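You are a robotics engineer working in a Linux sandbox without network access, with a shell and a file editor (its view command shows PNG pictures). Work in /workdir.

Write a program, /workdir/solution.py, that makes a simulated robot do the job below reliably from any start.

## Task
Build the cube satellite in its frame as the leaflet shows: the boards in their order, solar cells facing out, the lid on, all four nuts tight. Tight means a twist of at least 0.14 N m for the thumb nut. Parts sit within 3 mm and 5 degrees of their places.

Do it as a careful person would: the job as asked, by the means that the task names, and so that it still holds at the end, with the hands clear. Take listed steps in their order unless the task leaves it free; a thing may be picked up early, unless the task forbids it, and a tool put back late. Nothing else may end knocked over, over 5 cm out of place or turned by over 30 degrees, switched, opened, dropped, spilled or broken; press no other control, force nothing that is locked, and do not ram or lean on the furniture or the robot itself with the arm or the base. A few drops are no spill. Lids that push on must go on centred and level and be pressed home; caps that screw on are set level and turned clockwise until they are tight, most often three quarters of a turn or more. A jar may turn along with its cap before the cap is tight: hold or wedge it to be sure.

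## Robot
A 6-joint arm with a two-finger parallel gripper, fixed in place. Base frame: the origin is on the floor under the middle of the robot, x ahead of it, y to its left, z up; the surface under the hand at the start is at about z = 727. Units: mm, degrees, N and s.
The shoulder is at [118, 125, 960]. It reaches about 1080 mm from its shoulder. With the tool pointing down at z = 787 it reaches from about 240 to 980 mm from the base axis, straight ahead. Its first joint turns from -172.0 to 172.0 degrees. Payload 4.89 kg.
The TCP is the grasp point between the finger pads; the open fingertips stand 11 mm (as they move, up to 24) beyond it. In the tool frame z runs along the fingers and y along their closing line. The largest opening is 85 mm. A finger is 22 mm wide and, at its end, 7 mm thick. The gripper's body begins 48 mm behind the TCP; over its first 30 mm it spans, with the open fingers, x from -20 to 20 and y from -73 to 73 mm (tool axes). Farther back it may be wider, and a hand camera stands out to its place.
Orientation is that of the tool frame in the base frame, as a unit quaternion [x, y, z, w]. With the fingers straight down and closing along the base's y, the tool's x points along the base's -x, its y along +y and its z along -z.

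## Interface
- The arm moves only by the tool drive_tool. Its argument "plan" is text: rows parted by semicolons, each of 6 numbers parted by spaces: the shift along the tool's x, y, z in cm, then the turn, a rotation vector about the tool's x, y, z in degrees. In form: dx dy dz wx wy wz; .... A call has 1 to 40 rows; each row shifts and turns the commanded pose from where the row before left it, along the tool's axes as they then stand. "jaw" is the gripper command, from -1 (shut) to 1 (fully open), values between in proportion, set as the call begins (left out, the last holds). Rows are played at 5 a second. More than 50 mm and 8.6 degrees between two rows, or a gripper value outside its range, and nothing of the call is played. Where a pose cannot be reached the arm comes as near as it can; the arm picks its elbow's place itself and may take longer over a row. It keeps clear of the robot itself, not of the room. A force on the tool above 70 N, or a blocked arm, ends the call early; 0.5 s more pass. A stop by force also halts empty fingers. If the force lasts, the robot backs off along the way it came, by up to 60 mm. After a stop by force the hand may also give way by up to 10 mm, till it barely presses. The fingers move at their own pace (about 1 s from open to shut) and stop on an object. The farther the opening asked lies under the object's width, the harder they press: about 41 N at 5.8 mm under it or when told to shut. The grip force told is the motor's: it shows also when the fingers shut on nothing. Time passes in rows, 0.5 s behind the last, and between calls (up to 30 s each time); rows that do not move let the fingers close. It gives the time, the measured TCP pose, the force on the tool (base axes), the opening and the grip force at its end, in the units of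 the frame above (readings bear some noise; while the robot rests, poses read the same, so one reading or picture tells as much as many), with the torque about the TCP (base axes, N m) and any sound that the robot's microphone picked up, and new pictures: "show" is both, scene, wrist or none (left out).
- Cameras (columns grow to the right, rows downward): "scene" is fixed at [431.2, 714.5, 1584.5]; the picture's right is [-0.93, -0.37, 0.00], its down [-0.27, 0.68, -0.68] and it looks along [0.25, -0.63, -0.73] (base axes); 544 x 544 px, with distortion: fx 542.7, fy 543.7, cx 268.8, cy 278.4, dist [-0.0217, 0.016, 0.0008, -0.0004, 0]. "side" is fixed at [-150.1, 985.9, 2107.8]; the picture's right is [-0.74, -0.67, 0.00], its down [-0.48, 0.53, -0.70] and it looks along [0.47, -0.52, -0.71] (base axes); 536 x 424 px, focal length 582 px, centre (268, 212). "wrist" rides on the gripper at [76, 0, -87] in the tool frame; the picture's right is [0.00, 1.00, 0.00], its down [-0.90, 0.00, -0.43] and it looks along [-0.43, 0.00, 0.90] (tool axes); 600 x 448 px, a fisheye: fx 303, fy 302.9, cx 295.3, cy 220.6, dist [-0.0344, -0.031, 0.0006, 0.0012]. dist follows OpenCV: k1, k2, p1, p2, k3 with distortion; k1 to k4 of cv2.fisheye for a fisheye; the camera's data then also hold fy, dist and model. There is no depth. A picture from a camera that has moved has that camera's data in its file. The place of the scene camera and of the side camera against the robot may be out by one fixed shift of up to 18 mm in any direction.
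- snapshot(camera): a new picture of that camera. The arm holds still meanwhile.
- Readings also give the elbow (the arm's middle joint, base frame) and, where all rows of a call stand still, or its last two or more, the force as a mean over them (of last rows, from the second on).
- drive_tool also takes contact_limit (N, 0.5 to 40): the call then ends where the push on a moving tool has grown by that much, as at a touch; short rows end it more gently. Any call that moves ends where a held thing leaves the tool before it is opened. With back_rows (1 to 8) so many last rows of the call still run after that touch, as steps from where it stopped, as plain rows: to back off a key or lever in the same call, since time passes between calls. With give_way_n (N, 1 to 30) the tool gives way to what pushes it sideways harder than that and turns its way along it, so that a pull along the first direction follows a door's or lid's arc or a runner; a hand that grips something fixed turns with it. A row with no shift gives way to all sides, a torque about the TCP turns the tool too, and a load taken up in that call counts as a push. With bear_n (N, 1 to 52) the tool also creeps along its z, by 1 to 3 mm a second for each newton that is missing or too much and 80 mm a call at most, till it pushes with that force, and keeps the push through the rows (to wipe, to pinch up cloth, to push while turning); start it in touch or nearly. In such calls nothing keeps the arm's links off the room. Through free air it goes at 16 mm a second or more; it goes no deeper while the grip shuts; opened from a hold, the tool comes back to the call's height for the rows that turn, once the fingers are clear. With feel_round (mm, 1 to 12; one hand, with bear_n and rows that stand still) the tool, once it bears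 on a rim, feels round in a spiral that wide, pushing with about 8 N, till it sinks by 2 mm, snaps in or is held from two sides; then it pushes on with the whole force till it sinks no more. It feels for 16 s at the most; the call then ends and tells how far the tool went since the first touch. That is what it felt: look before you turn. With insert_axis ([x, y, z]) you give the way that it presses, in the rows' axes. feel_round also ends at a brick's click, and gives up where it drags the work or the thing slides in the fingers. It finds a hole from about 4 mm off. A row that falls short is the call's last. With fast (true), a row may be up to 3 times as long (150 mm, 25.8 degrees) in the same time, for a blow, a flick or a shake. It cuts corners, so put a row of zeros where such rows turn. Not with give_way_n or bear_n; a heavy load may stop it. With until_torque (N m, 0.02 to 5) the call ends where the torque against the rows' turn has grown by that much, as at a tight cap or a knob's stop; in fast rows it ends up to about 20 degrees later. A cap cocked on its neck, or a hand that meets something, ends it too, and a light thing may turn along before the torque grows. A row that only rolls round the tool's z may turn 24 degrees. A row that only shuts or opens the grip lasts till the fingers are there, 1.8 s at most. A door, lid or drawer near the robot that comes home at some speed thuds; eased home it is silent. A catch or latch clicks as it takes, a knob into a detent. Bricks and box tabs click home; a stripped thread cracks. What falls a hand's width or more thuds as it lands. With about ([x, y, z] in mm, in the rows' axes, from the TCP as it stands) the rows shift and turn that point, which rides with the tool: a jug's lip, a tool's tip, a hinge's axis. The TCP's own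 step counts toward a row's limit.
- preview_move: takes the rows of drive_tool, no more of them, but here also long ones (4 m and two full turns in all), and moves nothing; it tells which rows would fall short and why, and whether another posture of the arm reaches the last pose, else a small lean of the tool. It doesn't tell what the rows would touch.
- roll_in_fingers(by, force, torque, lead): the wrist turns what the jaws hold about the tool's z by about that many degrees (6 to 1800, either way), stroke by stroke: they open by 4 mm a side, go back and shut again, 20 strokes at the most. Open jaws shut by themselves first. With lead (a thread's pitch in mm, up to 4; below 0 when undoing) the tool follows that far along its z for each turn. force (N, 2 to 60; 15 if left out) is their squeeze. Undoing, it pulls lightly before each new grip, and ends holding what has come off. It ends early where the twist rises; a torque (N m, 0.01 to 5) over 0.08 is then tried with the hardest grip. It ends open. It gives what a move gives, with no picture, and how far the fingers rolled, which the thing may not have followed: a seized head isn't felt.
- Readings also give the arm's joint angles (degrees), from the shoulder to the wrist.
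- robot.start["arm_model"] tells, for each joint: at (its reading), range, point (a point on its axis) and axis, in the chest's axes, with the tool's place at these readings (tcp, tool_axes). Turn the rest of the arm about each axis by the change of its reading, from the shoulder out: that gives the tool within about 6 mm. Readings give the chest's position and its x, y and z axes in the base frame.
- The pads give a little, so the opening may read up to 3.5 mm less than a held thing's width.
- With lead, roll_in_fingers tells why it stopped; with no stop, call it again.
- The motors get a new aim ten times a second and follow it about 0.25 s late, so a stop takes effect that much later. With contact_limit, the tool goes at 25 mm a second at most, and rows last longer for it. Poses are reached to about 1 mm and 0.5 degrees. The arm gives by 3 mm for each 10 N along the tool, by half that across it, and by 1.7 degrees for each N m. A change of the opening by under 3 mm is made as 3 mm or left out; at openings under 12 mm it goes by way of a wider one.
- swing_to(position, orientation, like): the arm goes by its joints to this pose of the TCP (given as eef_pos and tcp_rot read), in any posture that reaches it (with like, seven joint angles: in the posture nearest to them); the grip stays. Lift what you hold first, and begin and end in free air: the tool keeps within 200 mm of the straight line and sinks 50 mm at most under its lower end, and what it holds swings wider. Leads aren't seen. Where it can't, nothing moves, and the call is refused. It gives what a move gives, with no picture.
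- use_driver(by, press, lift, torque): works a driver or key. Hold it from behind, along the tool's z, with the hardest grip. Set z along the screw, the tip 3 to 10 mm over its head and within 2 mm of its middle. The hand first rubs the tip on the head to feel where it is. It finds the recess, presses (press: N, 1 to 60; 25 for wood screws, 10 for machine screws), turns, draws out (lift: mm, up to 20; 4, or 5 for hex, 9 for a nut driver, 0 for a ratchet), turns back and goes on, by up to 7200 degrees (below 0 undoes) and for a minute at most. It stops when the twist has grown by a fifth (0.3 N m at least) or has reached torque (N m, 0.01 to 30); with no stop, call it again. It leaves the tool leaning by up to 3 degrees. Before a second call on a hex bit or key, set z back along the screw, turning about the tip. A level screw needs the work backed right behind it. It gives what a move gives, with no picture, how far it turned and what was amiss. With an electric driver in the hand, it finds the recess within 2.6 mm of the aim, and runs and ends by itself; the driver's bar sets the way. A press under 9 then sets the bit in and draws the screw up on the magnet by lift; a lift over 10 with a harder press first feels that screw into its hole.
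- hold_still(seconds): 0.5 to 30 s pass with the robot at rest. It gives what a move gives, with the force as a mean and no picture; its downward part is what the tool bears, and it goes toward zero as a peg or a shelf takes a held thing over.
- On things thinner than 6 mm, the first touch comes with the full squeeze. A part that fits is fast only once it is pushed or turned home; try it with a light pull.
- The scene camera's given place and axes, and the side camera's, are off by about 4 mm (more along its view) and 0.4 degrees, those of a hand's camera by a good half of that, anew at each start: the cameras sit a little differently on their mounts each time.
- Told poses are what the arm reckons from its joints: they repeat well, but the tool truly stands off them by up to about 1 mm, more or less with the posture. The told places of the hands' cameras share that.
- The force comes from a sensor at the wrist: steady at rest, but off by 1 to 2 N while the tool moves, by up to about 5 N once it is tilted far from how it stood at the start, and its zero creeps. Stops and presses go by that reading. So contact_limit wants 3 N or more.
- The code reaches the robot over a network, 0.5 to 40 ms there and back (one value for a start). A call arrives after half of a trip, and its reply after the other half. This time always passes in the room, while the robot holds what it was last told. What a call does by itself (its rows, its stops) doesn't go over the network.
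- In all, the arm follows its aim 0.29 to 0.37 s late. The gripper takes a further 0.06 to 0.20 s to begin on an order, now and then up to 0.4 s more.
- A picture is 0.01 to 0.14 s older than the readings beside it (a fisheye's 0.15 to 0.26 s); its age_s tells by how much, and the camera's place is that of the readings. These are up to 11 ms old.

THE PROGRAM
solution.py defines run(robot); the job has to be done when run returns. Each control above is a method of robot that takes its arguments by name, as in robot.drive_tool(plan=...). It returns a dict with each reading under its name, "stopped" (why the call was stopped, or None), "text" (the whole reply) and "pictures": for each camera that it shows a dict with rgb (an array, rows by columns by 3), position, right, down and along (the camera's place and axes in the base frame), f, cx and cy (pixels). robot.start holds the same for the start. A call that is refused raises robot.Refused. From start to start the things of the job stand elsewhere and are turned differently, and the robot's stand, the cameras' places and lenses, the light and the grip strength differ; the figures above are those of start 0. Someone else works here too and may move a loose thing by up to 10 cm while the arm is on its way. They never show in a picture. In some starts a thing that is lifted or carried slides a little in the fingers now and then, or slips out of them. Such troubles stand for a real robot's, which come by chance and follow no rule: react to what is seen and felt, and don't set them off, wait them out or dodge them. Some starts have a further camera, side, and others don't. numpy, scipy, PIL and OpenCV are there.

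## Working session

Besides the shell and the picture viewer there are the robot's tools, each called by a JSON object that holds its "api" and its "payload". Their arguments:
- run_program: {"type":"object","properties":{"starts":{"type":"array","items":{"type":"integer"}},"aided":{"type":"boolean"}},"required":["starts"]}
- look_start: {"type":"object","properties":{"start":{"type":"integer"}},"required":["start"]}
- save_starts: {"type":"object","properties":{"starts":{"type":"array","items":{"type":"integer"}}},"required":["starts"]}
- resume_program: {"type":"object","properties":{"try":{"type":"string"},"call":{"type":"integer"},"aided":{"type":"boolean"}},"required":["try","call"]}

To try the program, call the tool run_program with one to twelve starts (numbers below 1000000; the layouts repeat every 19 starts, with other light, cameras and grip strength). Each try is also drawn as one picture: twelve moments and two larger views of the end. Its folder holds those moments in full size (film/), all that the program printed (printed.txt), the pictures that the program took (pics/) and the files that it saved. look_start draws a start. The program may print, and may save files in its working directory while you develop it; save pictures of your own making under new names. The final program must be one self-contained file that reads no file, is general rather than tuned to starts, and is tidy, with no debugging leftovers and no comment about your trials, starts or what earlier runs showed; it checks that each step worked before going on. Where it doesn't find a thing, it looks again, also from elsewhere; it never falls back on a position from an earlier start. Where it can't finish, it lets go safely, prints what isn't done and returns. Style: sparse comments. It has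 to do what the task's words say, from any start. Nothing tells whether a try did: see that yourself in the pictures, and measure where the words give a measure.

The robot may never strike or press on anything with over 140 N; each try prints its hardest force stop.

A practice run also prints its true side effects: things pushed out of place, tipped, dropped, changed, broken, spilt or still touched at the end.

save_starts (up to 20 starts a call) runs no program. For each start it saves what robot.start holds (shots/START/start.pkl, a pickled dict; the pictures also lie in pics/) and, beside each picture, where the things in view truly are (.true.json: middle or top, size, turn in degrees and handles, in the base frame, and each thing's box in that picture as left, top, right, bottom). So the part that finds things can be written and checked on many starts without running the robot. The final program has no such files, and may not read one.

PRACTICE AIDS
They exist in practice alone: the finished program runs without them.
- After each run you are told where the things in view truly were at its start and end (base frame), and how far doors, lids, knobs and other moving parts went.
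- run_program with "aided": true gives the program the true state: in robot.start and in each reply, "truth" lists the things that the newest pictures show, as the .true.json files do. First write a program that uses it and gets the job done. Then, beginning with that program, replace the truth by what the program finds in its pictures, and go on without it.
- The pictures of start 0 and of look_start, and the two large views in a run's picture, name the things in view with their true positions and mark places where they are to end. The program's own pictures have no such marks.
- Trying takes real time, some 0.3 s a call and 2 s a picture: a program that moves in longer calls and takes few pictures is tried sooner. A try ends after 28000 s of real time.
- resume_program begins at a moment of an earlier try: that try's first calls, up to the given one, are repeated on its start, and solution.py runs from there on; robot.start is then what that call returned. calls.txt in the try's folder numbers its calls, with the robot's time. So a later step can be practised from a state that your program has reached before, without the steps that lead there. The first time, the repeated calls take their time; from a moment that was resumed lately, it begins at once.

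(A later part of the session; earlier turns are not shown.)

```bash
cd /workdir && cat src/a_head.py src/b_arm.py src/c_view.py
```

```text
"""Builds the cube satellite: three boards, four solar panels, the lid and four thumb nuts."""
import contextlib
import copy
import functools
import itertools

import cv2
import numpy as np
from scipy import ndimage
from scipy.optimize import least_squares
from scipy.spatial.transform import Rotation

DOWN = np.diag([-1.0, 1.0, -1.0])
UP = np.array([0.0, 0.0, 1.0])
STILL = np.zeros(6)
TABLE = 727.0
APPROACH = 45.0
OVERHANG = 15.0


class Trouble(Exception):
    """A step that didn't work and may be tried again."""


class Slipped(Trouble):
    """A part left the fingers."""


class Failure(Exception):
    """A step that can't be put right."""


def norm(v):
    return np.linalg.norm(v, axis=-1)


def wrap(angle):
    return (angle + 180) % 360 - 180


def turn(vector):
    return Rotation.from_rotvec(vector, degrees=True).as_matrix()


def vector_of(R):
    return Rotation.from_matrix(R).as_rotvec(degrees=True)


def heading(v):
    return np.degrees(np.arctan2(v[1], v[0]))


class Pose:
    def __init__(self, p=(0, 0, 0), R=np.eye(3)):
        self.p, self.R = np.array(p, float), R

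    def __matmul__(self, other):
        return Pose(self(other.p), self.R @ other.R)

    def __call__(self, points):
        return np.asarray(points, float) @ self.R.T + self.p

    def inverse(self):
        return Pose(-self.R.T @ self.p, self.R.T)

    def shifted(self, v):
        return Pose(self.p + v, self.R)

    def raised(self, height):
        return self.shifted(UP * height)

    def at_height(self, z):
        return self.raised(z - self.p[2])

    def nudged(self, d):
        """Shifted by d[:3] and turned by d[3:], in its own axes."""
        return self @ Pose(d[:3], turn(d[3:]))

    def tipped(self, vector):
        return Pose(self.p, turn(vector) @ self.R)

    @property
    def yaw(self):
        return heading(self.R[:, 0])

    @property
    def tilt(self):
        return np.degrees(np.arccos(np.clip(self.R[2, 2], -1, 1)))


def level(p, yaw=0.0):
    return Pose(p, turn(UP * yaw))


def hand_at(p, yaw=0.0):
    """Fingers down; the camera is on the side opposite to the heading yaw."""
    return Pose(p, turn(UP * yaw) @ DOWN)


def leaning(p, angles):
    """A hand's pose from its lean about x and y and its heading."""
    return hand_at(p, angles[2]).tipped([angles[0], angles[1], 0])


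def lean_of(up):
    """The level rotation vector that takes the vertical to this direction."""
    axis = np.cross(UP, up)
    return axis / (norm(axis) + 1e-12) * np.degrees(np.arctan2(norm(axis), up[2]))


class Box:
    """A solid that stands on a pose."""

    def __init__(self, pose, half_x, half_y, height):
        self.pose, self.half = pose @ Pose(UP * height / 2), np.array([half_x, half_y, height / 2])

    def points(self):
        return self.pose(np.array(list(itertools.product(np.linspace(-1, 1, 5), repeat=3))) * self.half)

    def distances(self, points):
        beyond = np.abs(self.pose.inverse()(points)) - self.half
        return norm(np.maximum(beyond, 0)) + np.minimum(beyond.max(-1), 0)

    def crossing(self, points, way, margin=0.0):
        """How far along a way each point enters and leaves the box."""
        start, way = self.pose.inverse()(points), way @ self.pose.R + 1e-9
        a, b = ((side * (self.half + margin) - start) / way for side in (-1, 1))
        return np.minimum(a, b).max(-1), np.maximum(a, b).min(-1)

    def lift(self, points, margin):
        """How far the points have to rise to pass over the box."""
        enter, leave = self.crossing(points, UP, margin)
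        return leave[enter < leave].max(initial=-np.inf)


def tip_length(width):
    """How far the fingertips stand beyond the TCP at an opening."""
    return np.sqrt(57.5 ** 2 - (width / 2 - 5.5) ** 2) - 33


@functools.lru_cache(None)
def hand_pieces(width):
    """The hand as convex pieces in the tool frame, each filled with points."""
    h, t = width / 2, tip_length(width)
    finger = [((-11, 11, h, h + 7, t), (-11, 11, h, h + 7, t - 8)),
              ((-11, 11, h, h + 13, t - 8), (-11, 11, h, h + 13, t - 38)),
              ((-14, 14, h, h + 31, t - 40), (-8, 8, 40, 70, -68 - 0.3 * width)),
              ((-20, 20, h, h + 15, t - 38), (-20, 20, 5, 25, -78))]
    mirrored = [[(x0, x1, -y1, -y0, z) for x0, x1, y0, y1, z in piece] for piece in finger]
    body = [((-20, 20, -25, 25, -48), (-20, 20, -42, 42, -103)),
            ((-38, 38, -38, 38, -103), (-40, 40, -40, 40, -200)),
            ((-54, -34, -18, 18, -81), (-54, -34, -18, 18, -120)),
            ((62, 88, -14, 14, -85), (38, 100, -14, 14, -120))]
    return [np.array([(x, y, z) for x0, x1, y0, y1, z in np.linspace(*piece, 7)
                      for x in np.linspace(x0, x1, 4) for y in np.linspace(y0, y1, 4)])
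            for piece in finger + mirrored + body]


class Arm:
    """Moves the tool to poses in the base frame and keeps the latest readings."""

    def __init__(self, robot):
        self.robot = robot
        model = robot.start['arm_model']
        point = np.array(model['point']) + robot.start['chest position']
        tcp = np.array(model['tcp']) + robot.start['chest position']
        side, wrist = np.array(model['axis'][1]), np.array(model['axis'][5])
        self.base = point[0]
        self.offset = (point[5] - point[0]) @ side
        self.links = sum(norm(np.cross(point[b] - point[a], side)) for a, b in ((1, 3), (3, 4)))
        self.knuckle = abs((point[6] - point[5]) @ wrist)
        self.length = norm(np.cross(tcp - point[5], wrist))
        self.roll_limit = model['range'][6][1] - 4
        self.holding = False
        self.read(robot.start)
        self.resync()
        picture = robot.start['pictures']['wrist']
        self.seat = self.told_seat = self.pose.inverse() @ Pose(picture['position'], axes_of(picture))

    def read(self, reply):
        self.reply = reply
        self.pose = Pose(reply['eef_pos'], Rotation.from_quat(reply['tcp_rot']).as_matrix())
        self.force = np.array(reply.get('mean force', reply['wrist_force']), float)
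        self.width = reply['grip_width']
        self.stopped = reply['stopped']

    def resync(self):
        self.aim = self.pose.shifted(-self.force * [0.15, 0.15, 0.3])
        self.samples = 0

    def joints(self, pose):
        """The first joint's angle, the common axis of the next three, and the wrist's two centres."""
        wrist = pose.p - self.length * pose.R[:, 2]
        first = heading(wrist - self.base) - np.degrees(np.arcsin(min(1, self.offset / norm((wrist - self.base)[:2]))))
        side = turn(UP * first)[:, 1]
        out = np.cross(pose.R[:, 2], side)
        return first, side, wrist, wrist - self.knuckle * out / norm(out)

    def posture(self, pose):
        """First joint, last joint and the spare length of the arm at a pose."""
        first, side, _, knuckle = self.joints(pose)
        spare = self.links - norm(knuckle - self.offset * side - self.base)
        return first, np.degrees(np.arctan2(side @ pose.R[:, 0], side @ pose.R[:, 1])), spare

    def reaches(self, pose, spare=8.0, ease=0.0):
        """Whether the arm gets to a pose with its wrist some degrees off its limits."""
        first, roll, left = self.posture(pose)
        outward, sideways, up = pose.R[:, 2] @ turn(UP * first)
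        return (left >= spare and abs(roll) <= self.roll_limit - ease and abs(sideways) < np.cos(np.radians(17 + ease))
                and -105 < np.degrees(np.arctan2(outward, -up)) < 65)

    def body(self, pose, *widths):
        """Points of the hand at some openings, and of the wrist."""
        _, side, wrist, knuckle = self.joints(pose)
        ball = 55 * np.r_[np.eye(3), -np.eye(3)]
        hand = np.concatenate([piece for width in widths for piece in hand_pieces(round(width))])
        return np.concatenate([pose(hand), wrist + ball, knuckle + ball, knuckle - self.offset * side + ball])

    def within_reach(self, pose, spare=8.0, pivot=0.0):
        """The pose, leant outward as far as the arm's length requires, about a point along the fingers."""
        for _ in range(12):
            first, _, left = self.posture(pose)
            if left > spare - 0.1:
                break
            lean = turn(UP * first)[:, 1] * np.degrees((left - spare) / (self.length + pivot))
            pose = (pose @ Pose(UP * pivot)).tipped(lean) @ Pose(-UP * pivot)
        return pose

    def angles(self, pose):
        lean = lean_of(-pose.R[:, 2])
        first, roll, _ = self.posture(pose)
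        yaw = heading((turn(-lean) @ pose.R @ DOWN)[:, 0])
        return np.r_[lean[:2], first - roll + wrap(yaw - first + roll)]

    def between(self, goal, shares):
        """Poses on the way to a goal."""
        start, a, b = self.aim, self.angles(self.aim), self.angles(goal)
        spare = min(8.0, self.posture(start)[2], self.posture(goal)[2])
        return [self.within_reach(leaning(start.p + t * (goal.p - start.p), a + t * (b - a)), spare) for t in shares]

    def path(self, goal, step, swing):
        n = int(np.ceil(max(0.5, norm(goal.p - self.aim.p) / step, norm(self.angles(goal) - self.angles(self.aim)) / swing)))
        poses = [self.aim] + self.between(goal, np.arange(1, n) / n)
        steps = [p.inverse() @ q for p, q in zip(poses, poses[1:] + [goal])]
        return [np.r_[s.p, vector_of(s.R)] for s in steps]

    def drive(self, rows, width=None, **options):
        if width is not None:
            options['jaw'] = float(np.clip(width / 42.5 - 1, -1, 1))
        plan = '; '.join(' '.join(f'{v:.4f}' for v in row / [10, 10, 10, 1, 1, 1]) for row in rows)
        try:
            self.read(self.robot.drive_tool(plan=plan, **options))
        except self.robot.Refused as refusal:
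            raise Trouble(f'a move was refused ({refusal})') from None
        for row in rows:
            self.aim = self.aim.nudged(row)
        error = self.aim.inverse() @ self.pose
        loaded = norm(self.force) > 3.5
        if self.stopped or 'bear_n' in options or (norm(error.p) > 3 and not loaded):
            self.resync()
        elif not loaded:
            # The aim can't be read back, so it is averaged from the readings.
            self.samples += 1
            self.aim = self.aim.nudged(np.r_[error.p, vector_of(error.R)] * max(1 / self.samples, 0.25))
        if self.holding and (self.width < 1.2 or 'left the tool' in (self.stopped or '')):
            self.holding = False
            raise Slipped('a part slipped out of the fingers')
        return not self.stopped

    def go(self, goal, step=40.0, swing=8.0, rest=0, **options):
        rows = self.path(goal, step, swing) + [STILL] * rest
        while len(rows) > 40:
            early = {k: v for k, v in options.items() if k != 'show'}
            if not self.drive(rows[:36], **early):
                return False
            rows = rows[36:]
        return self.drive(rows, **options)

    def move(self, goal, **options):
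        if not self.go(goal, **options):
            raise Trouble('the arm was stopped on its way')

    def rise(self, height, **options):
        if self.aim.p[2] < height - 2:
            self.move(self.within_reach(self.aim.at_height(height), 4), **options)

    def lower(self, goal, limit=5.0):
        """Goes on slowly; tells whether it got there without a touch."""
        return self.go(goal, step=4, contact_limit=limit)

    def settle(self, goal):
        """Goes to a pose and corrects a sideways error larger than the arm's own steps."""
        self.move(goal, step=20, rest=1)
        for _ in range(2):
            error = (goal.p - self.pose.p) * [1, 1, 0]
            if norm(error) > 0.65:
                self.move(self.aim.shifted(0.6 * error))

    def roll(self, angle, step, pitch=0.0, **options):
        """Turns the hand clockwise about the fingers; tells whether nothing stopped it."""
        n = int(np.ceil(abs(angle) / step + 1e-6))
        return self.drive([np.array([0, 0, pitch / 360, 0, 0, 1]) * angle / n] * n, **options)

    def grip(self, width):
        self.drive([STILL], width=width)
        return self.width

    def look(self):
        self.drive([STILL] * 2, show='wrist')
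        picture = self.reply['pictures']['wrist']
        # The camera's axes are told more finely than the tool's.
        return View(picture, Pose(self.pose.p, axes_of(picture) @ self.told_seat.R.T), self.seat, self.width)


def lookup(image, uv):
    flat = uv.reshape(-1, 2).astype(np.float32)
    padded = np.pad(flat, ((0, -len(flat) % 1024), (0, 0))).reshape(-1, 1024, 2)
    values = cv2.remap(image, padded, None, cv2.INTER_LINEAR)
    return values.reshape(-1, *image.shape[2:])[:len(flat)].reshape(uv.shape[:-1] + image.shape[2:])


def grid(half, step):
    t = np.arange(-round(half / step), round(half / step) + 1) * step
    return np.stack(np.meshgrid(t, t, [0.0], indexing='ij'), -1)[:, :, 0]


def axes_of(picture):
    return np.array([picture[k] for k in ('right', 'down', 'along')], float).T


class View:
    """A picture of the hand camera, with the pose of the tool that took it."""

    def __init__(self, picture, tool, seat, width):
        self.picture, self.tool, self.width = picture, tool, width
        self.camera = tool @ seat
        self.rgb = picture['rgb'].astype(np.float32)
        self.focal = np.array([picture['f'], picture.get('fy', picture['f'])])
        self.centre = np.array([picture['cx'], picture['cy']])
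        self.dist = np.array(picture['dist'], float)
        self.clear = self.unhidden()
        self.depth = self.mat = None

    def unhidden(self):
        """1 where a pixel shows the room, 0 on the hand and outside the lens."""
        mask = np.zeros(self.rgb.shape[:2], np.uint8)
        cv2.circle(mask, tuple(self.centre.astype(int)), int(0.97 * self.focal[0]), 1, -1)
        for piece in hand_pieces(round(self.width))[:9]:
            cv2.fillConvexPoly(mask, cv2.convexHull(self.project(self.tool(piece)).astype(np.int32)), 0)
        return cv2.erode(mask, np.ones((7, 7)), borderValue=0).astype(np.float32)

    def bend(self, angle):
        return angle * np.polyval(np.r_[self.dist[::-1], 1], angle * angle)

    def project(self, points, camera=None):
        camera = camera or self.camera
        q = (np.asarray(points, float) - camera.p) @ camera.R
        r = norm(q[..., :2]) + 1e-9
        bent = self.bend(np.minimum(np.arctan2(r, q[..., 2]), 1.4))
        return q[..., :2] * (bent / r)[..., None] * self.focal + self.centre

    def sample(self, points):
        return lookup(self.rgb, self.project(points))

    def sees(self, points):
        pixels = self.project(points)
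        seen = lookup(self.clear, pixels) > 0.5
        return seen if self.depth is None else seen & (lookup(self.depth, pixels / 2) > norm(points - self.camera.p) - 2)

    def plan(self, pose, half, step):
        """The square round a pose, seen along its z; rows go along its x."""
        return self.sample(pose(grid(half, step)))

    def rays(self):
        """The direction in the room of every second pixel."""
        rows, columns = self.clear.shape
        uv = (np.dstack(np.meshgrid(np.arange(0, columns, 2), np.arange(0, rows, 2))) - self.centre) / self.focal
        bent, t = norm(uv) + 1e-9, np.linspace(0, 1.3, 200)
        t = np.interp(bent, self.bend(t), t)
        return np.dstack([uv * (np.sin(t) / bent)[..., None], np.cos(t)]) @ self.camera.R.T

    def behind(self, boxes):
        """Leaves out of all searches what lies in or behind these boxes."""
        rays = self.rays()
        self.depth = np.full(rays.shape[:2], 2000, np.float32)
        for box in boxes:
            enter, leave = box.crossing(self.camera.p, rays)
            np.minimum(self.depth, enter, out=self.depth, where=(enter > 0) & (enter < leave))
        return self

    def without(self, boxes):
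        """A copy that leaves out all that these boxes cover."""
        view = copy.copy(self)
        view.clear = self.clear.copy()
        for box in boxes:
            cv2.fillConvexPoly(view.clear, cv2.convexHull(self.project(box.points()).astype(np.int32)), 0)
        return view
```

```bash
cd /workdir && cat src/h_job.py
```

```text
class Builder:
    def __init__(self, robot):
        self.arm = Arm(robot)
        self.bench = Bench(self.arm)
        self.kind = self.lead = self.held = self.rest = None
        self.failed = []

    def room(self, hand, grip, part, ease):
        """How much room the hand has at a grip and on its way there; None if too little."""
        arm, bench = self.arm, self.bench
        before = hand @ Pose(-UP * APPROACH)
        there, coming = arm.body(hand, grip.opening, grip.width), arm.body(before, grip.opening)
        if bench.top().distances(there).min() < 0.5 + ease or not arm.reaches(before, -25, ease):
            return None
        room = bench.clearance(np.r_[there, arm.body(hand @ Pose(-UP * APPROACH / 2), grip.opening)], part)
        return room if room > -2 and bench.lift(coming, 0, part) < 0 else None

    def fits(self, kind, grip, goal):
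        """Whether the arm can bring a part into its guides with this grip."""
        hand = goal.raised(kind.mouth - kind.seat - 20) @ grip.hand
        return self.arm.reaches(hand, -25) and self.bench.lift(self.arm.body(hand, grip.opening), 2) < 0

    def choose_grip(self, kind, pose, goal, ease=0.0, part=None):
        """The best way to take a part, as a turn of the part's axes and a grip, or None."""
        options = []
        for twin, grip in itertools.product(kind.turns, kind.grips):
            hand = pose @ twin @ grip.hand
            if hand.R[2, 2] < 0.2 and self.arm.reaches(hand, 8, ease) and not (ease and kind is PANEL and grip.rest):
                cost = grip.cost + (180 - hand.tilt) / 5 + 20 * abs(hand.R[2, 1]) + abs(self.arm.posture(hand)[1]) / 60
                cost += sum(40 for other in self.failed if norm(other.p - hand.p) < 12 and norm(vector_of(other.R.T @ hand.R)) < 25)
                options.append((cost, hand, twin, grip))
        best = np.inf, None
        for cost, hand, twin, grip in sorted(options, key=lambda option: option[0]):
            if cost >= best[0]:
                break
            room = self.room(hand, grip, part or pose, ease)
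            if room is not None and (grip.rest is not None or kind is not PANEL or self.fits(kind, grip, goal)):
                best = min(best, (cost + 8 * max(0, 8 - room), (twin, grip)), key=lambda t: t[0])
        return best[1]

    def pick(self, kind, pose, twin, grip):
        arm, bench = self.arm, self.bench
        hand = pose @ twin @ grip.hand
        checked = pose in bench.fallen or kind is PANEL
        bench.misses.append((pose @ kind.core).p)
        self.failed.append(hand)
        self.kind, self.lead = kind, pose
        if not checked:
            seen = kind.locate(bench.look_from(hand.raised(50 if kind is NUT else 100), grip.opening), pose, 6)
            if seen is None or abs(wrap(seen.yaw - pose.yaw)) > 5:
                raise Trouble(f'the {kind.name} is no longer where it was')
            hand = seen @ twin @ grip.hand
        before = arm.within_reach(hand @ Pose(-UP * APPROACH), 4)
        if checked:
            bench.travel(before, width=grip.opening)
        arm.settle(before)
        if not arm.lower(hand) and norm(arm.pose.p - hand.p) > 2.5:
            raise Trouble(f'the fingers met something beside the {kind.name}')
        if not grip.width - min(3.5, grip.width / 2) < arm.grip(0) < grip.width + 2:
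            raise Trouble(f"the {kind.name} isn't gripped right")
        bench.leads[kind].remove(pose)
        bench.misses.pop()
        self.failed.pop()
        # The pads square the part up; only its place along them depends on where the hand stood.
        missed = (arm.pose.inverse() @ hand).p * [1, 0, 1]
        self.held, arm.holding = grip.hand.inverse().shifted(missed), True
        self.rest = kind.rest if grip.rest is None else grip.rest

    def take(self, kind, goal):
        """Gets a part into the hand the right way round; False if it already lies in its guides."""
        for _ in range(12):
            pose = self.bench.find(kind)
            print('FOUND', kind.name, ((pose @ kind.core).p - self.bench.frame.p).round(1), round((pose @ kind.core).tilt), round(pose.yaw))
            offsets = [goal.inverse() @ pose @ twin for twin in kind.turns]
            if any(norm(off.p[:2]) < 4 and norm(vector_of(off.R)) < 10 and off.p[2] < kind.mouth - kind.seat - 2 for off in offsets):
                self.kind = kind
                self.bench.leads[kind].remove(pose)
                return False
            choice = self.choose_grip(kind, pose, goal)
            if choice is None:
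                self.drag(kind, pose, goal)
                continue
            print('GRIP', choice[1].rest, choice[1].hand.p.round(), round((pose @ choice[0] @ choice[1].hand).tilt))
            self.pick(kind, pose, *choice)
            if choice[1].rest is None:
                return True
            self.put_down()
        raise Trouble(f"the {kind.name} can't be taken the right way round")

    def plan_drag(self, kind, pose, goal):
        """Places on the way to where a part can be gripped, the room at each, and how far to turn the part."""
        bench = self.bench
        core = pose @ kind.core
        thin = kind is PANEL or kind is LID and pose.tilt > 90
        if thin and bench.edge is None:
            bench.feel_edge()
        start = np.r_[core.p[:2], bench.table]
        places, costs, room = bench.routes(kind, start, pose)
        flat = core.tipped(lean_of(core.R[:, 2]) * (90 * round(core.tilt / (180 if thin else 90)) * (1 + thin) / max(core.tilt, 1e-6) - 1))
        flat = flat.raised(bench.table - kind.lowest(flat @ kind.core.inverse()))
        if thin:
            row = round((bench.edge + OVERHANG + 500) / 10)
            cells = [(row, column) for column in range(5, 96, 3)]
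        else:
            cells = [cell for cell in np.ndindex(costs.shape) if cell[0] > 24 and room[cell] > 15 and sum(cell) % 4 == 0]
        for cell in sorted(cells, key=lambda cell: costs[cell] + 5 * max(0, 20 - room[cell]))[:30]:
            end = places[cell] + bench.frame.R[:, 0] * (bench.edge + OVERHANG - bench.frame.inverse()(places[cell])[0] if thin else 0)
            for angle in sorted(range(-90, 91, 10), key=abs) if thin else (0,):
                there = flat.tipped(UP * angle).shifted(end - start) @ kind.core.inverse()
                if self.choose_grip(kind, there, goal, 4, pose):
                    way = way_back(costs, cell)
                    route = ndimage.uniform_filter1d(np.r_[[start], places[way][1:-1], [end]], 3, axis=0, mode='nearest')
                    return np.r_[[start], route[1:-1], [end]], np.resize(room[way], len(route)), angle, there
        raise Trouble(f"the {kind.name} can't be reached")

    def clear_lane(self, kind, pose, route):
        """Moves one loose part that is in the way of another; tells whether there was one."""
        bench = self.bench
        for other, place in bench.loose(pose):
            gaps = other.box(place).distances(route)
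            if other is not PANEL and gaps.min() < min(1.25 * kind.half, gaps[0] - 5) and self.choose_grip(other, place, None):
                bench.leads[other].remove(place)
                bench.leads[other].insert(0, place)
                place = bench.find(other)
                choice = self.choose_grip(other, place, None)
                if choice is not None:
                    self.pick(other, place, *choice)
                    self.put_down(route)
                    return True
        return False

    def drag(self, kind, pose, goal):
        """Slides a part under the fingertips to where it can be gripped: a thin one to the table's edge."""
        arm, bench = self.arm, self.bench
        route, room, angle, there = self.plan_drag(kind, pose, goal)
        if self.clear_lane(kind, pose, route):
            return
        core = pose @ kind.core
        shares = np.cumsum(np.r_[0, np.clip(room[1:], 0.2, 30)])
        angles = angle * shares / shares[-1]
        if abs(core.R[2, 2]) < 0.995 and kind is not NUT and len(route) > 9:
            route, angles = route[:7], 0 * angles[:7]
            there = there.tipped(-UP * angle)
            there = there.shifted((route[-1] - (there @ kind.core).p) * [1, 1, 0])
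        width = 60 if kind in (PANEL, LID) else 0
        tip = tip_length(width)

        def hands(yaw):
            return [arm.within_reach(hand_at(np.r_[p[:2], core.p[2] + 2 + tip], yaw + a), 8, tip) for p, a in zip(route, angles)]

        def merit(yaw):
            poses = hands(yaw)
            clearance = min(bench.clearance(arm.body(hand, width)[::3], pose) for hand in poses[::3])
            uneven = abs(poses[0].R[:, 1] @ core.R[:, 2]) * width
            return min(clearance, 15) - 2 * uneven - 3 * abs(poses[-1].R[:, 1] @ bench.frame.R[:, 0]) - 99 * (not all(arm.reaches(p, 5) for p in poses))

        first = arm.posture(hand_at(route[0]))[0]
        poses = hands(max(first - angle / 2 + np.arange(-165, 166, 15), key=lambda yaw: merit(yaw) - abs(yaw - first) / 60))
        print('DRAG', (route[[0, -1]] - bench.frame.p).round().tolist(), len(route), angle, round(poses[0].yaw))
        bench.travel(poses[0].at_height(kind.box(pose).points()[:, 2].max() + tip + 12), width=width)
        if not arm.lower(poses[0].raised(-8), 3):
            for hand in poses[4:-2:4] + poses[-1:]:
                arm.go(hand.at_height(arm.aim.p[2]), step=7, swing=4, bear_n=4)
        arm.go(arm.within_reach(arm.aim.raised(40), 3), step=8)
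        bench.leads[kind].remove(pose)
        bench.note(kind, there, True)

    def hand_for(self, pose):
        """The pose of the hand that brings the held part to a pose."""
        return self.arm.within_reach(pose @ self.held.inverse(), 3, self.held.p[2])

    def carry(self, pose):
        self.bench.travel(self.hand_for(pose), self.kind.box(self.held).points())

    def free_place(self, lane):
        """A pose near the hand, off a lane, in which the held part can be put down and taken again."""
        kind, arm, bench = self.kind, self.arm, self.bench
        attitude = kind.attitude(self.held, self.rest)
        places = [bench.frame([x, y, 0]) for x in range(-250, -80, 20) for y in range(-380, 381, 20)]
        places = [p for p in places if all(norm((p - q)[:2]) > 75 + 1.4 * kind.half for q in lane)]
        places.sort(key=lambda p: norm(p - arm.pose.p))
        yaws = sorted(range(-180, 180, 30), key=lambda yaw: abs(yaw - arm.angles(arm.aim)[2]))
        for room, place in itertools.product((55, 30, 15), places):
            if bench.clearance(place[None]) > room + kind.half:
                for yaw in yaws:
                    hand = level(place, yaw) @ attitude
                    hands = [hand] + [hand @ self.held @ kind.grips[0].hand] * (isinstance(kind, Plate) and self.rest == 0)
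                    if (all(arm.reaches(h, 30, 12) and bench.clearance(arm.body(h, 85)) > 12 for h in hands)
                            and bench.top().distances(arm.body(hand, arm.width)[-18:]).min() > 10
                            and bench.clearance(kind.box(hand @ self.held).points()) > room):
                        return hand @ self.held
        raise Trouble('there is no free place on the mat')

    def put_down(self, lane=()):
        kind, arm = self.kind, self.arm
        pose = self.free_place(lane)
        upright = self.rest == 0 and self.held.tilt > 148
        self.carry(pose.raised(30))
        arm.lower(self.hand_for(pose.raised(-6)), 4)
        self.bench.note(kind, pose, not upright)
        self.release(16)
        self.kind = None
        arm.go(arm.within_reach(arm.aim @ Pose(-UP * APPROACH), 4), step=10)

    def release(self, extra):
        self.arm.holding = False
        self.arm.grip(self.arm.width + extra)

    def offset(self, goal):
        """How the held part stands against its place."""
        return goal.inverse() @ self.arm.pose @ self.held

    def engaged(self):
        """Whether the held part resists a small push to both sides."""
        forces = []
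        for shift in (3, -6, 3):
            self.arm.drive([np.array([0, shift, 0, 0, 0, 0]), STILL, STILL])
            forces.append(self.arm.force @ self.arm.pose.R[:, 1])
        print('PUSH', np.round(forces, 1))
        return forces[1] - forces[0] > 3.5

    def enter(self, goal):
        """Brings the held part over its place and into the mouth of its rods or slots."""
        arm, kind = self.arm, self.kind
        over, mouth = goal.raised(142 - kind.seat), kind.mouth - kind.seat
        self.carry(over)
        for reach in (2.5, 4, 5):
            if isinstance(kind, Plate):
                held = kind.in_hand(self.bench.look(), self.held)
                if held is None:
                    raise Trouble(f"the {kind.name} doesn't sit right in the fingers")
                self.held = held
            arm.settle(self.hand_for(over))
            if not arm.lower(self.hand_for(goal.raised(mouth - 6)), 4):
                arm.drive([STILL] * 2, bear_n=8, feel_round=reach, insert_axis=list(-arm.pose.R[2]))
            off = self.offset(goal)
            print('ENTER', kind.name, off.p.round(1), round(off.yaw, 1), round(off.p[2] - mouth, 1))
            if off.p[2] < mouth - 2.5 and abs(off.p[1]) < 2.2 and abs(off.yaw) < 2.5 and self.engaged():
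                return
            arm.rise(self.hand_for(over).p[2], step=10)
        raise Trouble(f"the {kind.name} doesn't go in")

    def slide_down(self, goal):
        """Lowers the held part on its rods or in its slots, easing off where it rubs."""
        arm = self.arm
        if self.kind is PANEL:
            goal = goal.raised(self.bench.lift(arm.body(self.hand_for(goal), 12), 2))
        for _ in range(4):
            arm.resync()
            part = arm.aim.shifted(arm.force * [0.15, 0.15, 0]) @ self.held
            if arm.lower(self.hand_for(level(part.p, part.yaw).at_height(goal.p[2] - 2)), 10):
                return
            if self.offset(goal).p[2] < 2:
                return
        if self.offset(goal).p[2] > 12:
            raise Trouble(f'the {self.kind.name} jams')

    def press_home(self, goal, force):
        """Presses on the top of a part with shut fingers and checks its height."""
        arm, kind = self.arm, self.kind
        hand = hand_at(goal(UP * (kind.height + tip_length(0))), arm.angles(arm.aim)[2])
        arm.grip(0)
        arm.go(arm.within_reach(hand.raised(10), 3), step=6, contact_limit=12)
        arm.lower(arm.within_reach(hand.raised(-4), 3))
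        arm.drive([STILL] * 5, bear_n=force)
        gap = arm.pose.p[2] - hand.p[2]
        print('GAP', kind.name, round(gap, 2))
        arm.go(arm.within_reach(arm.aim.raised(25), 3), width=12)
        if not -2.6 < gap < 1.6:
            raise Trouble(f"the {kind.name} isn't home: its top is off by {gap:.1f} mm")

    def withdraw(self):
        """Lets go of the held part and lifts the fingers over its top."""
        arm = self.arm
        top = self.kind.box(arm.pose @ self.held).points()[:, 2].max()
        self.release(10)
        arm.rise(arm.aim.p[2] + top + 8 - arm.body(arm.aim, 0)[:, 2].min(), step=15)

    def fit(self, kind, goal):
        """Puts a board, a panel or the lid in its place."""
        if self.take(kind, goal):
            self.enter(goal)
            with contextlib.suppress(Slipped):
                self.slide_down(goal)
            self.withdraw()
        else:
            self.bench.travel(self.arm.within_reach(hand_at(goal(UP * (kind.mouth - kind.seat + kind.height + 35)), goal.yaw)), width=0)
        self.press_home(goal, 8 if kind is PANEL else 20)
        self.done(goal)

    def done(self, goal):
        self.bench.fitted.append((self.kind, goal))
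        if self.kind.count == 1:
            self.bench.leads[self.kind].clear()
        self.kind = None
        self.failed.clear()

    def regrip_nut(self, place, yaw):
        arm = self.arm
        arm.grip(28)
        hand = hand_at(place + UP * 39, arm.posture(hand_at(place))[0] + yaw)
        arm.roll(arm.angles(arm.aim)[2] - arm.angles(hand)[2], 23)
        arm.move(hand)
        if not 16 < arm.grip(0) < 22:
            raise Trouble("the nut isn't on its rod")

    def run_down(self, place):
        """Turns the nut until it bears on the lid."""
        for stroke in range(12):
            self.regrip_nut(place, 150)
            free = self.arm.roll(300, 20, THREAD_PITCH, until_torque=0.08)
            print('RUN', stroke, round(self.arm.posture(self.arm.pose)[1] + 150), free)
            if not free and stroke > 3:
                return
        raise Trouble("the nut doesn't run down its thread")

    def tighten(self, place):
        arm = self.arm
        for torque in (0.19, 0.19, 0.16, 0.16):
            self.regrip_nut(place, 60)
            free = arm.roll(90, 2.5, until_torque=torque)
            print('TIGHT', torque, round(arm.posture(arm.pose)[1] + 60), free, arm.reply['moment'][2])
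            if not free:
                arm.roll(10, 2.5)
                return
        raise Failure("a nut doesn't get tight")

    def screw_nut(self, goal):
        arm = self.arm
        if self.take(NUT, goal):
            self.enter(goal)
            with contextlib.suppress(Slipped):
                arm.lower(self.hand_for(goal), 4)
            print('NUTFOOT', round(self.offset(goal).p[2], 2))
            self.release(9)
        else:
            self.bench.travel(hand_at(goal.p + UP * 70), width=28)
        self.run_down(goal.p)
        self.tighten(goal.p)
        self.held = arm.pose.inverse() @ goal
        self.withdraw()
        self.press_home(goal, 4)
        self.done(goal)

    def let_go(self):
        """Puts down what the hand holds, or opens it and backs off."""
        arm = self.arm
        if arm.holding:
            return self.put_down()
        arm.grip(max(24, arm.width + 10))
        arm.go(arm.within_reach(arm.aim @ Pose(-UP * APPROACH), 4), step=15)

    def recover(self):
        """Frees the hand and looks for the part that was lost or missed."""
        bench, place = self.bench, self.arm.pose.p
        self.let_go()
        if self.kind is not None:
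            bench.leads[self.kind] = [lead for lead in bench.leads[self.kind] if lead is not self.lead]
            bench.search(self.kind, place)
            self.kind = None

    def attempt(self, step, *arguments):
        for number in range(10):
            try:
                if number:
                    self.recover()
                return step(*arguments)
            except Trouble as trouble:
                print(f'Trouble: {trouble}.')
        raise Failure('a step went wrong too often')

    def steps(self):
        frame = self.bench.frame
        steps = [(kind.name, self.fit, kind, frame.raised(kind.seat)) for kind in (BATTERY, COMPUTER, RADIO)]
        steps += [(f'{name} panel', self.fit, PANEL, frame @ level(UP * PANEL.seat, side) @ Pose([0, 46, 0]))
                  for name, side in (('back', -90), ('left', 0), ('right', 180), ('front', 90))]
        steps += [(LID.name, self.fit, LID, frame.raised(LID.seat))]
        return steps + [(f'nut {k + 1}', self.screw_nut, frame @ Pose(rod + UP * NUT.seat)) for k, rod in enumerate(RODS)]


def run(robot):
    builder = Builder(robot)
    steps = [('the whole job',)]
    try:
        builder.attempt(builder.bench.find_frame)
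        builder.attempt(builder.bench.survey)
        steps = builder.steps()
        while steps:
            builder.attempt(*steps[0][1:])
            steps.pop(0)
        builder.arm.rise(builder.bench.table + 300, width=85)
        print('The satellite is built.')
    except (Trouble, Failure) as trouble:
        print(f"Stopped: {trouble}. Not done: {', '.join(step[0] for step in steps)}.")
        with contextlib.suppress(Trouble):
            builder.let_go()
            builder.arm.rise(builder.bench.table + 300)
```

```bash
cd /workdir && cat src/g_bench.py
```

```text
class Bench:
    """Knows what stands on the table, keeps the hand clear of it, and finds the parts."""

    def __init__(self, arm):
        self.arm = arm
        self.table = TABLE
        self.frame = self.leaflet = self.rack = self.mat = self.edge = None
        self.fixed, self.fitted = [], []
        self.leads = {kind: [] for kind in (BATTERY, COMPUTER, RADIO, LID, NUT, PANEL)}
        self.fallen, self.guesses, self.misses = set(), set(), []

    def top(self):
        """The table, up to its front edge once that is known."""
        if self.edge is None:
            return Box(Pose(UP * (self.table - 150)), 3000, 3000, 150)
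        return Box(self.frame @ Pose([self.edge + 1000, 0, -150]), 1000, 2000, 150)

    def loose(self, but=None):
        return [(kind, pose) for kind, poses in self.leads.items()
                for pose in poses[:kind.count + len(self.guesses.intersection(poses))] if pose is not but]

    def built(self):
        return self.fixed + [box for kind, pose in self.fitted for box in kind.solids(pose)]

    def boxes(self, but=None):
        return self.built() + [box for kind, pose in self.loose(but) for box in kind.solids(pose)]

    def clearance(self, points, but=None):
        return min([box.distances(points).min() for box in self.boxes(but)], default=np.inf)

    def lift(self, points, margin, but=None):
        return max(box.lift(points, margin) for box in [self.top()] + self.boxes(but))

    def travel(self, goal, load=(), **options):
        """Goes to a pose over all that stands between, no higher than the hand and its load have to be."""
        arm = self.arm
        floor = self.table + (max([kind.height for kind, _ in self.loose() if kind is not PANEL], default=10) + 10 if len(load) else 80)
        t = np.linspace(0, 1, 21)
        poses = arm.between(goal, t)
        heights = []
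        for pose in poses:
            points = np.r_[arm.body(pose, arm.width, options.get('width', arm.width))[::3], pose(np.reshape(load, (-1, 3)))]
            heights.append(pose.p[2] + max(self.lift(points, 18), floor - points[:, 2].min()))
        heights = np.array(heights)
        heights[[0, -1]] = np.maximum(heights[[0, -1]], [arm.aim.p[2], goal.p[2]])
        step = 25 if len(load) else 40
        arm.rise(heights[0], step=step)
        i = 0
        while i < len(t) - 1:
            i += 1 + np.argmax((heights[i + 1:] - heights[i]) / (t[i + 1:] - t[i]) + 8 * t[i + 1:])
            arm.move(arm.within_reach(poses[i].at_height(heights[i]), 3), step=step, **options)
        if heights[-1] > goal.p[2] + 1:
            arm.move(goal, step=step)

    def look(self):
        view = self.arm.look()
        view.mat = self.mat
        return view

    def look_from(self, pose, width=85):
        self.travel(self.arm.within_reach(pose), width=width)
        return self.look()

    def look_round(self, place, distances):
        """Views of a place from four sides that have it in sight, each from as near as there is room."""
        arm = self.arm
        poses = []
        for yaw in arm.posture(hand_at(place))[0] + np.arange(-135, 136, 30):
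            tries = [arm.within_reach(level(place, yaw) @ Pose(R=turn([0, -15, 0])) @ hand_at(UP * d), 8, d) for d in distances]
            poses += [pose for pose in tries if arm.reaches(pose, 5) and self.lift(arm.body(pose, 85), 18) < 0][:1]
        crossings = [np.array([box.crossing(place, pose(arm.seat.p) - place) for box in self.built()]).T for pose in poses]
        in_sight = [pose for pose, (enter, leave) in zip(poses, crossings) if not ((0 < enter) & (enter < leave)).any()]
        poses = in_sight if len(in_sight) > 2 else poses
        poses = [poses[round(k)] for k in np.linspace(0, len(poses) - 1, min(4, len(poses)))]
        return [self.look_from(pose) for pose in poses[::1 if arm.posture(arm.aim)[1] > 0 else -1]]

    def find_frame(self):
        for place in ((830, 20), (800, -200), (800, 240), (650, 0), (620, -300), (620, 300)):
            frame = find_frame(self.look_from(hand_at([*place, self.table + 305])), self.table)
            if frame is None:
                continue
            view = self.look_from(hand_at(frame.p + [40, 0, 280]))
            frame = find_frame(view, self.table)
            if frame is not None and self.measure_frame(frame):
                return
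        raise Trouble("the frame wasn't found")

    def measure_frame(self, rough):
        """Looks at the frame from all sides, which also gives the camera's true seat on the hand."""
        poses = [hand_at([40, 0, 253]), hand_at([-20, 0, 165])]
        poses += [hand_at(UP * 165, yaw) for yaw in (-90, -160, 90, 150)]
        poses += [Pose(UP * 13, turn(lean)) @ hand_at(UP * 185) for lean in ((25, 0, 0), (-25, 0, 0), (0, -22, 0))]
        poses = [rough @ pose for pose in poses]
        views = [self.look_from(pose) for pose in poses if self.arm.reaches(pose, -40)]
        found = calibrate(views, rough, self.arm.seat)
        if found is None:
            return False
        self.frame, self.arm.seat = found
        self.table = self.frame.p[2]
        self.mat = views[0].mat = mat_colour(views[0], self.frame)
        self.leaflet = Box(find_leaflet(views[0], self.frame)[1] @ Pose(R=LEAFLET_LEAN) @ Pose([22, 0, 0]), 25, 205, 340)
        self.fixed = [self.leaflet, Box(self.frame, 80, 80, 8), Box(self.frame, 51, 51, 16)]
        self.fixed += [Box(self.frame @ Pose([x, y, 0]), 6, 6, POST_TOP) for x in (-45, 45) for y in (-45, 45)]
        self.fixed += [Box(self.frame @ Pose(rod), 4, 4, ROD_TOP) for rod in RODS]
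        return True

    def on_mat(self, points):
        x, y, _ = np.moveaxis(self.frame.inverse()(points), -1, 0)
        return (-335 < x) & (x < 240) & (np.abs(y) < 500)

    def spot(self, kind, views):
        """Rough places of upright parts of a kind in some views, the likeliest first."""
        hidden = [Box(self.frame, 82, 82, 16), Box(self.frame, 52, 52, 132)] + self.fixed
        hidden += [other.box(pose) for other, pose in self.loose() if other is PANEL or kind is NUT and other is not NUT]
        seen = [s for view in views for s in kind.sightings(view.without(hidden), self.table) if self.on_mat(s[1].p)]
        places = []
        for _, pose in sorted(seen, key=lambda s: -s[0]):
            if all(norm(pose.p - other.p) > kind.half + 6 for other in places):
                places.append(pose)
        return places

    def survey(self, number=0):
        near, far, side = ((-190, -20, 0), (-130, 60, 110), (-230, 20, -110))[number % 3]
        places = [(near, -270), (far, -270), (far, 0), (far, 290), (near, 290), (near, 0)]
        views = [self.look_from(self.frame @ hand_at([x, y + side, 300])) for x, y in places]
        if self.rack is None:
            self.find_rack(views)
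        for kind in (BATTERY, COMPUTER, RADIO, LID, NUT):
            if not self.leads[kind] and sum(other is kind for other, _ in self.fitted) < kind.count:
                self.leads[kind] = self.spot(kind, views)
        return views

    def find_rack(self, views):
        hidden = [Box(self.frame, 82, 82, 16), Box(self.frame, 52, 52, 132), self.leaflet]
        score, rack = max((find_rack(view.without(hidden), self.table) for view in views), key=lambda t: t[0])
        if score > 0.4:
            self.rack = rack
            self.fixed.append(Box(rack.at_height(self.table), 50, 95, 14))
            self.leads[PANEL] = [rack @ Pose([0, k * RACK_PITCH, 0]) for k in (1.5, 0.5, -0.5, -1.5)]

    def make_out(self, kind, views, middle):
        """A score and the pose of the core of a part that lies anyhow near a point."""
        size = 2.2 * kind.half + 6
        cloud = Cloud(views, kind, middle - size, middle + size, kind.half / 20)
        cloud.fill([self.top()] + self.built(), -kind.half / 12, -0.5 if kind is NUT else 0)
        return cloud.match(kind, middle)

    def shade(self, views):
        racked = [PANEL.box(pose) for pose in self.leads[PANEL] if pose not in self.fallen]
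        return [view.behind(self.built() + racked) for view in views]

    def strays(self, kind, views, place, reach):
        """Rough poses of parts of a kind round a place that aren't accounted for, the likeliest first."""
        step = 4 if kind is NUT else 7
        cloud = Cloud(views, kind, np.r_[place[:2] - reach, self.table - 2 * step], np.r_[place[:2] + reach, self.table + 180], step)
        known = [kind.box(pose) for other, pose in self.loose() if other is kind]
        cloud.values *= cloud.witnesses > 1
        cloud.fill(self.built(), 0, 0)
        cloud.fill(known, kind.half / 2, 0)
        height = cloud.points[..., 2] - self.table
        supported = height < 20 + kind.half
        for stand in filter(None, (self.frame, self.rack)):
            supported |= norm((cloud.points - stand.p)[..., :2]) < 65 + kind.half
        votes = (cloud.blurred(0.4 * kind.half) - cloud.blurred(kind.half) - 0.04) * supported * (height > 0) * self.on_mat(cloud.points)
        found = [self.make_out(kind, views, cloud.points[cell]) for cell in summits(votes, int(2 * kind.half / step) | 1, 6)]
        print('STRAYS', kind.name, [(round(score, 2), (core.p - self.frame.p).round()) for score, core in found])
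        found = [(score - 0.1 * sum(norm(core.p - miss) < 12 for miss in self.misses), core) for score, core in found
                 if score > kind.least_score and self.on_mat(core.p) and all(box.distances(core.p) > 4 for box in known)]
        return [core @ kind.core.inverse() for _, core in sorted(found, key=lambda t: -t[0])[:3]]

    def guess(self, kind, poses):
        self.leads[kind][:0] = poses
        self.fallen.update(poses)
        self.guesses.update(poses)

    def search(self, kind, place):
        """Looks round a place for a part that has fallen or been moved."""
        place = np.r_[place[:2], self.table + 20]
        self.arm.rise(self.table + 240)
        views = self.shade(self.look_round(place, (220, 260, 300)))
        if len(views) > 1:
            self.guess(kind, self.strays(kind, views, place, 280))

    def note(self, kind, pose, fallen):
        self.leads[kind] = [pose] + [lead for lead in self.leads[kind] if lead not in self.guesses]
        if fallen:
            self.fallen.add(pose)

    def glance(self, kind, near):
        """The pose of a part that stands near a pose as it should, or None."""
        view = self.look_from(kind.viewpoint(near, self.arm.posture(hand_at(near.p))[0]))
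        return kind.locate(view, near, 12)

    def examine(self, kind, near):
        """The pose of a part that lies anyhow near a pose, or None."""
        middle = (near @ kind.core).p
        views = self.shade(self.look_round(middle, (100, 135, 170, 210, 250)))
        if len(views) < 2:
            return None
        score, core = self.make_out(kind, views, middle)
        print('EXAMINE', kind.name, round(score, 2), (core.p - self.frame.p).round(), round(core.tilt))
        return kind.resolve(views, core) if score > kind.least_score else None

    def find(self, kind):
        """The pose of the next part of a kind; it stays the first of the leads."""
        for number in range(4):
            if number:
                views = self.survey(number)
                if len(self.leads[kind]) + sum(other is kind for other, _ in self.fitted) < kind.count + (number > 1):
                    self.guess(kind, self.strays(kind, self.shade(views), self.frame.p, 480))
            while self.leads[kind]:
                near = self.leads[kind][0]
                pose = (self.examine if near in self.fallen else self.glance)(kind, near)
                self.leads[kind].remove(near)
                if pose is not None:
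                    self.note(kind, pose, near in self.fallen)
                    return pose
                if near not in self.guesses:
                    self.search(kind, near.p)
        raise Failure(f'no {kind.name} is to be found')

    def feel_edge(self):
        """Finds the table's front edge with the fingertips."""
        arm = self.arm
        for x in range(-360, -600, -50):
            tips = [self.frame @ hand_at([x, y, tip_length(0) - 10]) for y in (-200, -100, 0, -300, 100)]
            hand = max(tips, key=lambda hand: min(100, self.clearance(hand.p[None])))
            self.travel(hand.raised(30), width=0)
            if arm.lower(hand, 4) and not arm.lower(hand.shifted(80 * self.frame.R[:, 0]), 4):
                arm.resync()
                self.edge = self.frame.inverse()(arm.pose.p)[0] + 11
                print('EDGE', self.edge, arm.force)
                return arm.move(arm.aim.shifted(-8 * self.frame.R[:, 0]))
        raise Trouble("the table's edge wasn't found")

    def routes(self, kind, start, part):
        """Places on the table, what it costs to slide a part from a point to each, and the room there."""
        places = self.frame(grid(500, 10))
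        fixed, loose = (np.min([box.distances(places + UP * 3) for box in boxes], axis=0) - 1.4 * kind.half
                        for boxes in (self.built(), self.boxes(part)))
        hand = np.min([box.distances(places + UP * 85) for box in self.boxes(part)], axis=0) - 90
        inside = grid(500, 10)[..., 0] - (self.edge or -300)
        toll = 1 + 400 * ramp(np.minimum(fixed, hand), 12, -60) ** 2 + 40 * ramp(loose, 12, -60) ** 2 + 3 * ramp(inside, 60, 10)
        costs = np.where(norm(places - start) == norm(places - start).min(), 0, np.inf)
        lengths = norm(grid(1, 1))
        for _ in range(150):
            padded = np.pad(costs, 1, constant_values=np.inf)
            costs = np.min([padded[i:, j:][:len(costs), :len(costs)] + lengths[i, j] * toll for i, j in np.ndindex(3, 3)], axis=0)
        return places, costs, np.min([loose, hand], axis=0)


def way_back(costs, cell):
    """The cells from the cheapest of a map to this one."""
    cells = [np.array(cell)]
    while costs[tuple(cells[0])] > 0:
        near = np.clip(cells[0] + list(np.ndindex(3, 3)) - 1, 0, len(costs) - 1)
        cells.insert(0, near[costs[tuple(near.T)].argmin()])
    return tuple(np.transpose(cells))
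```

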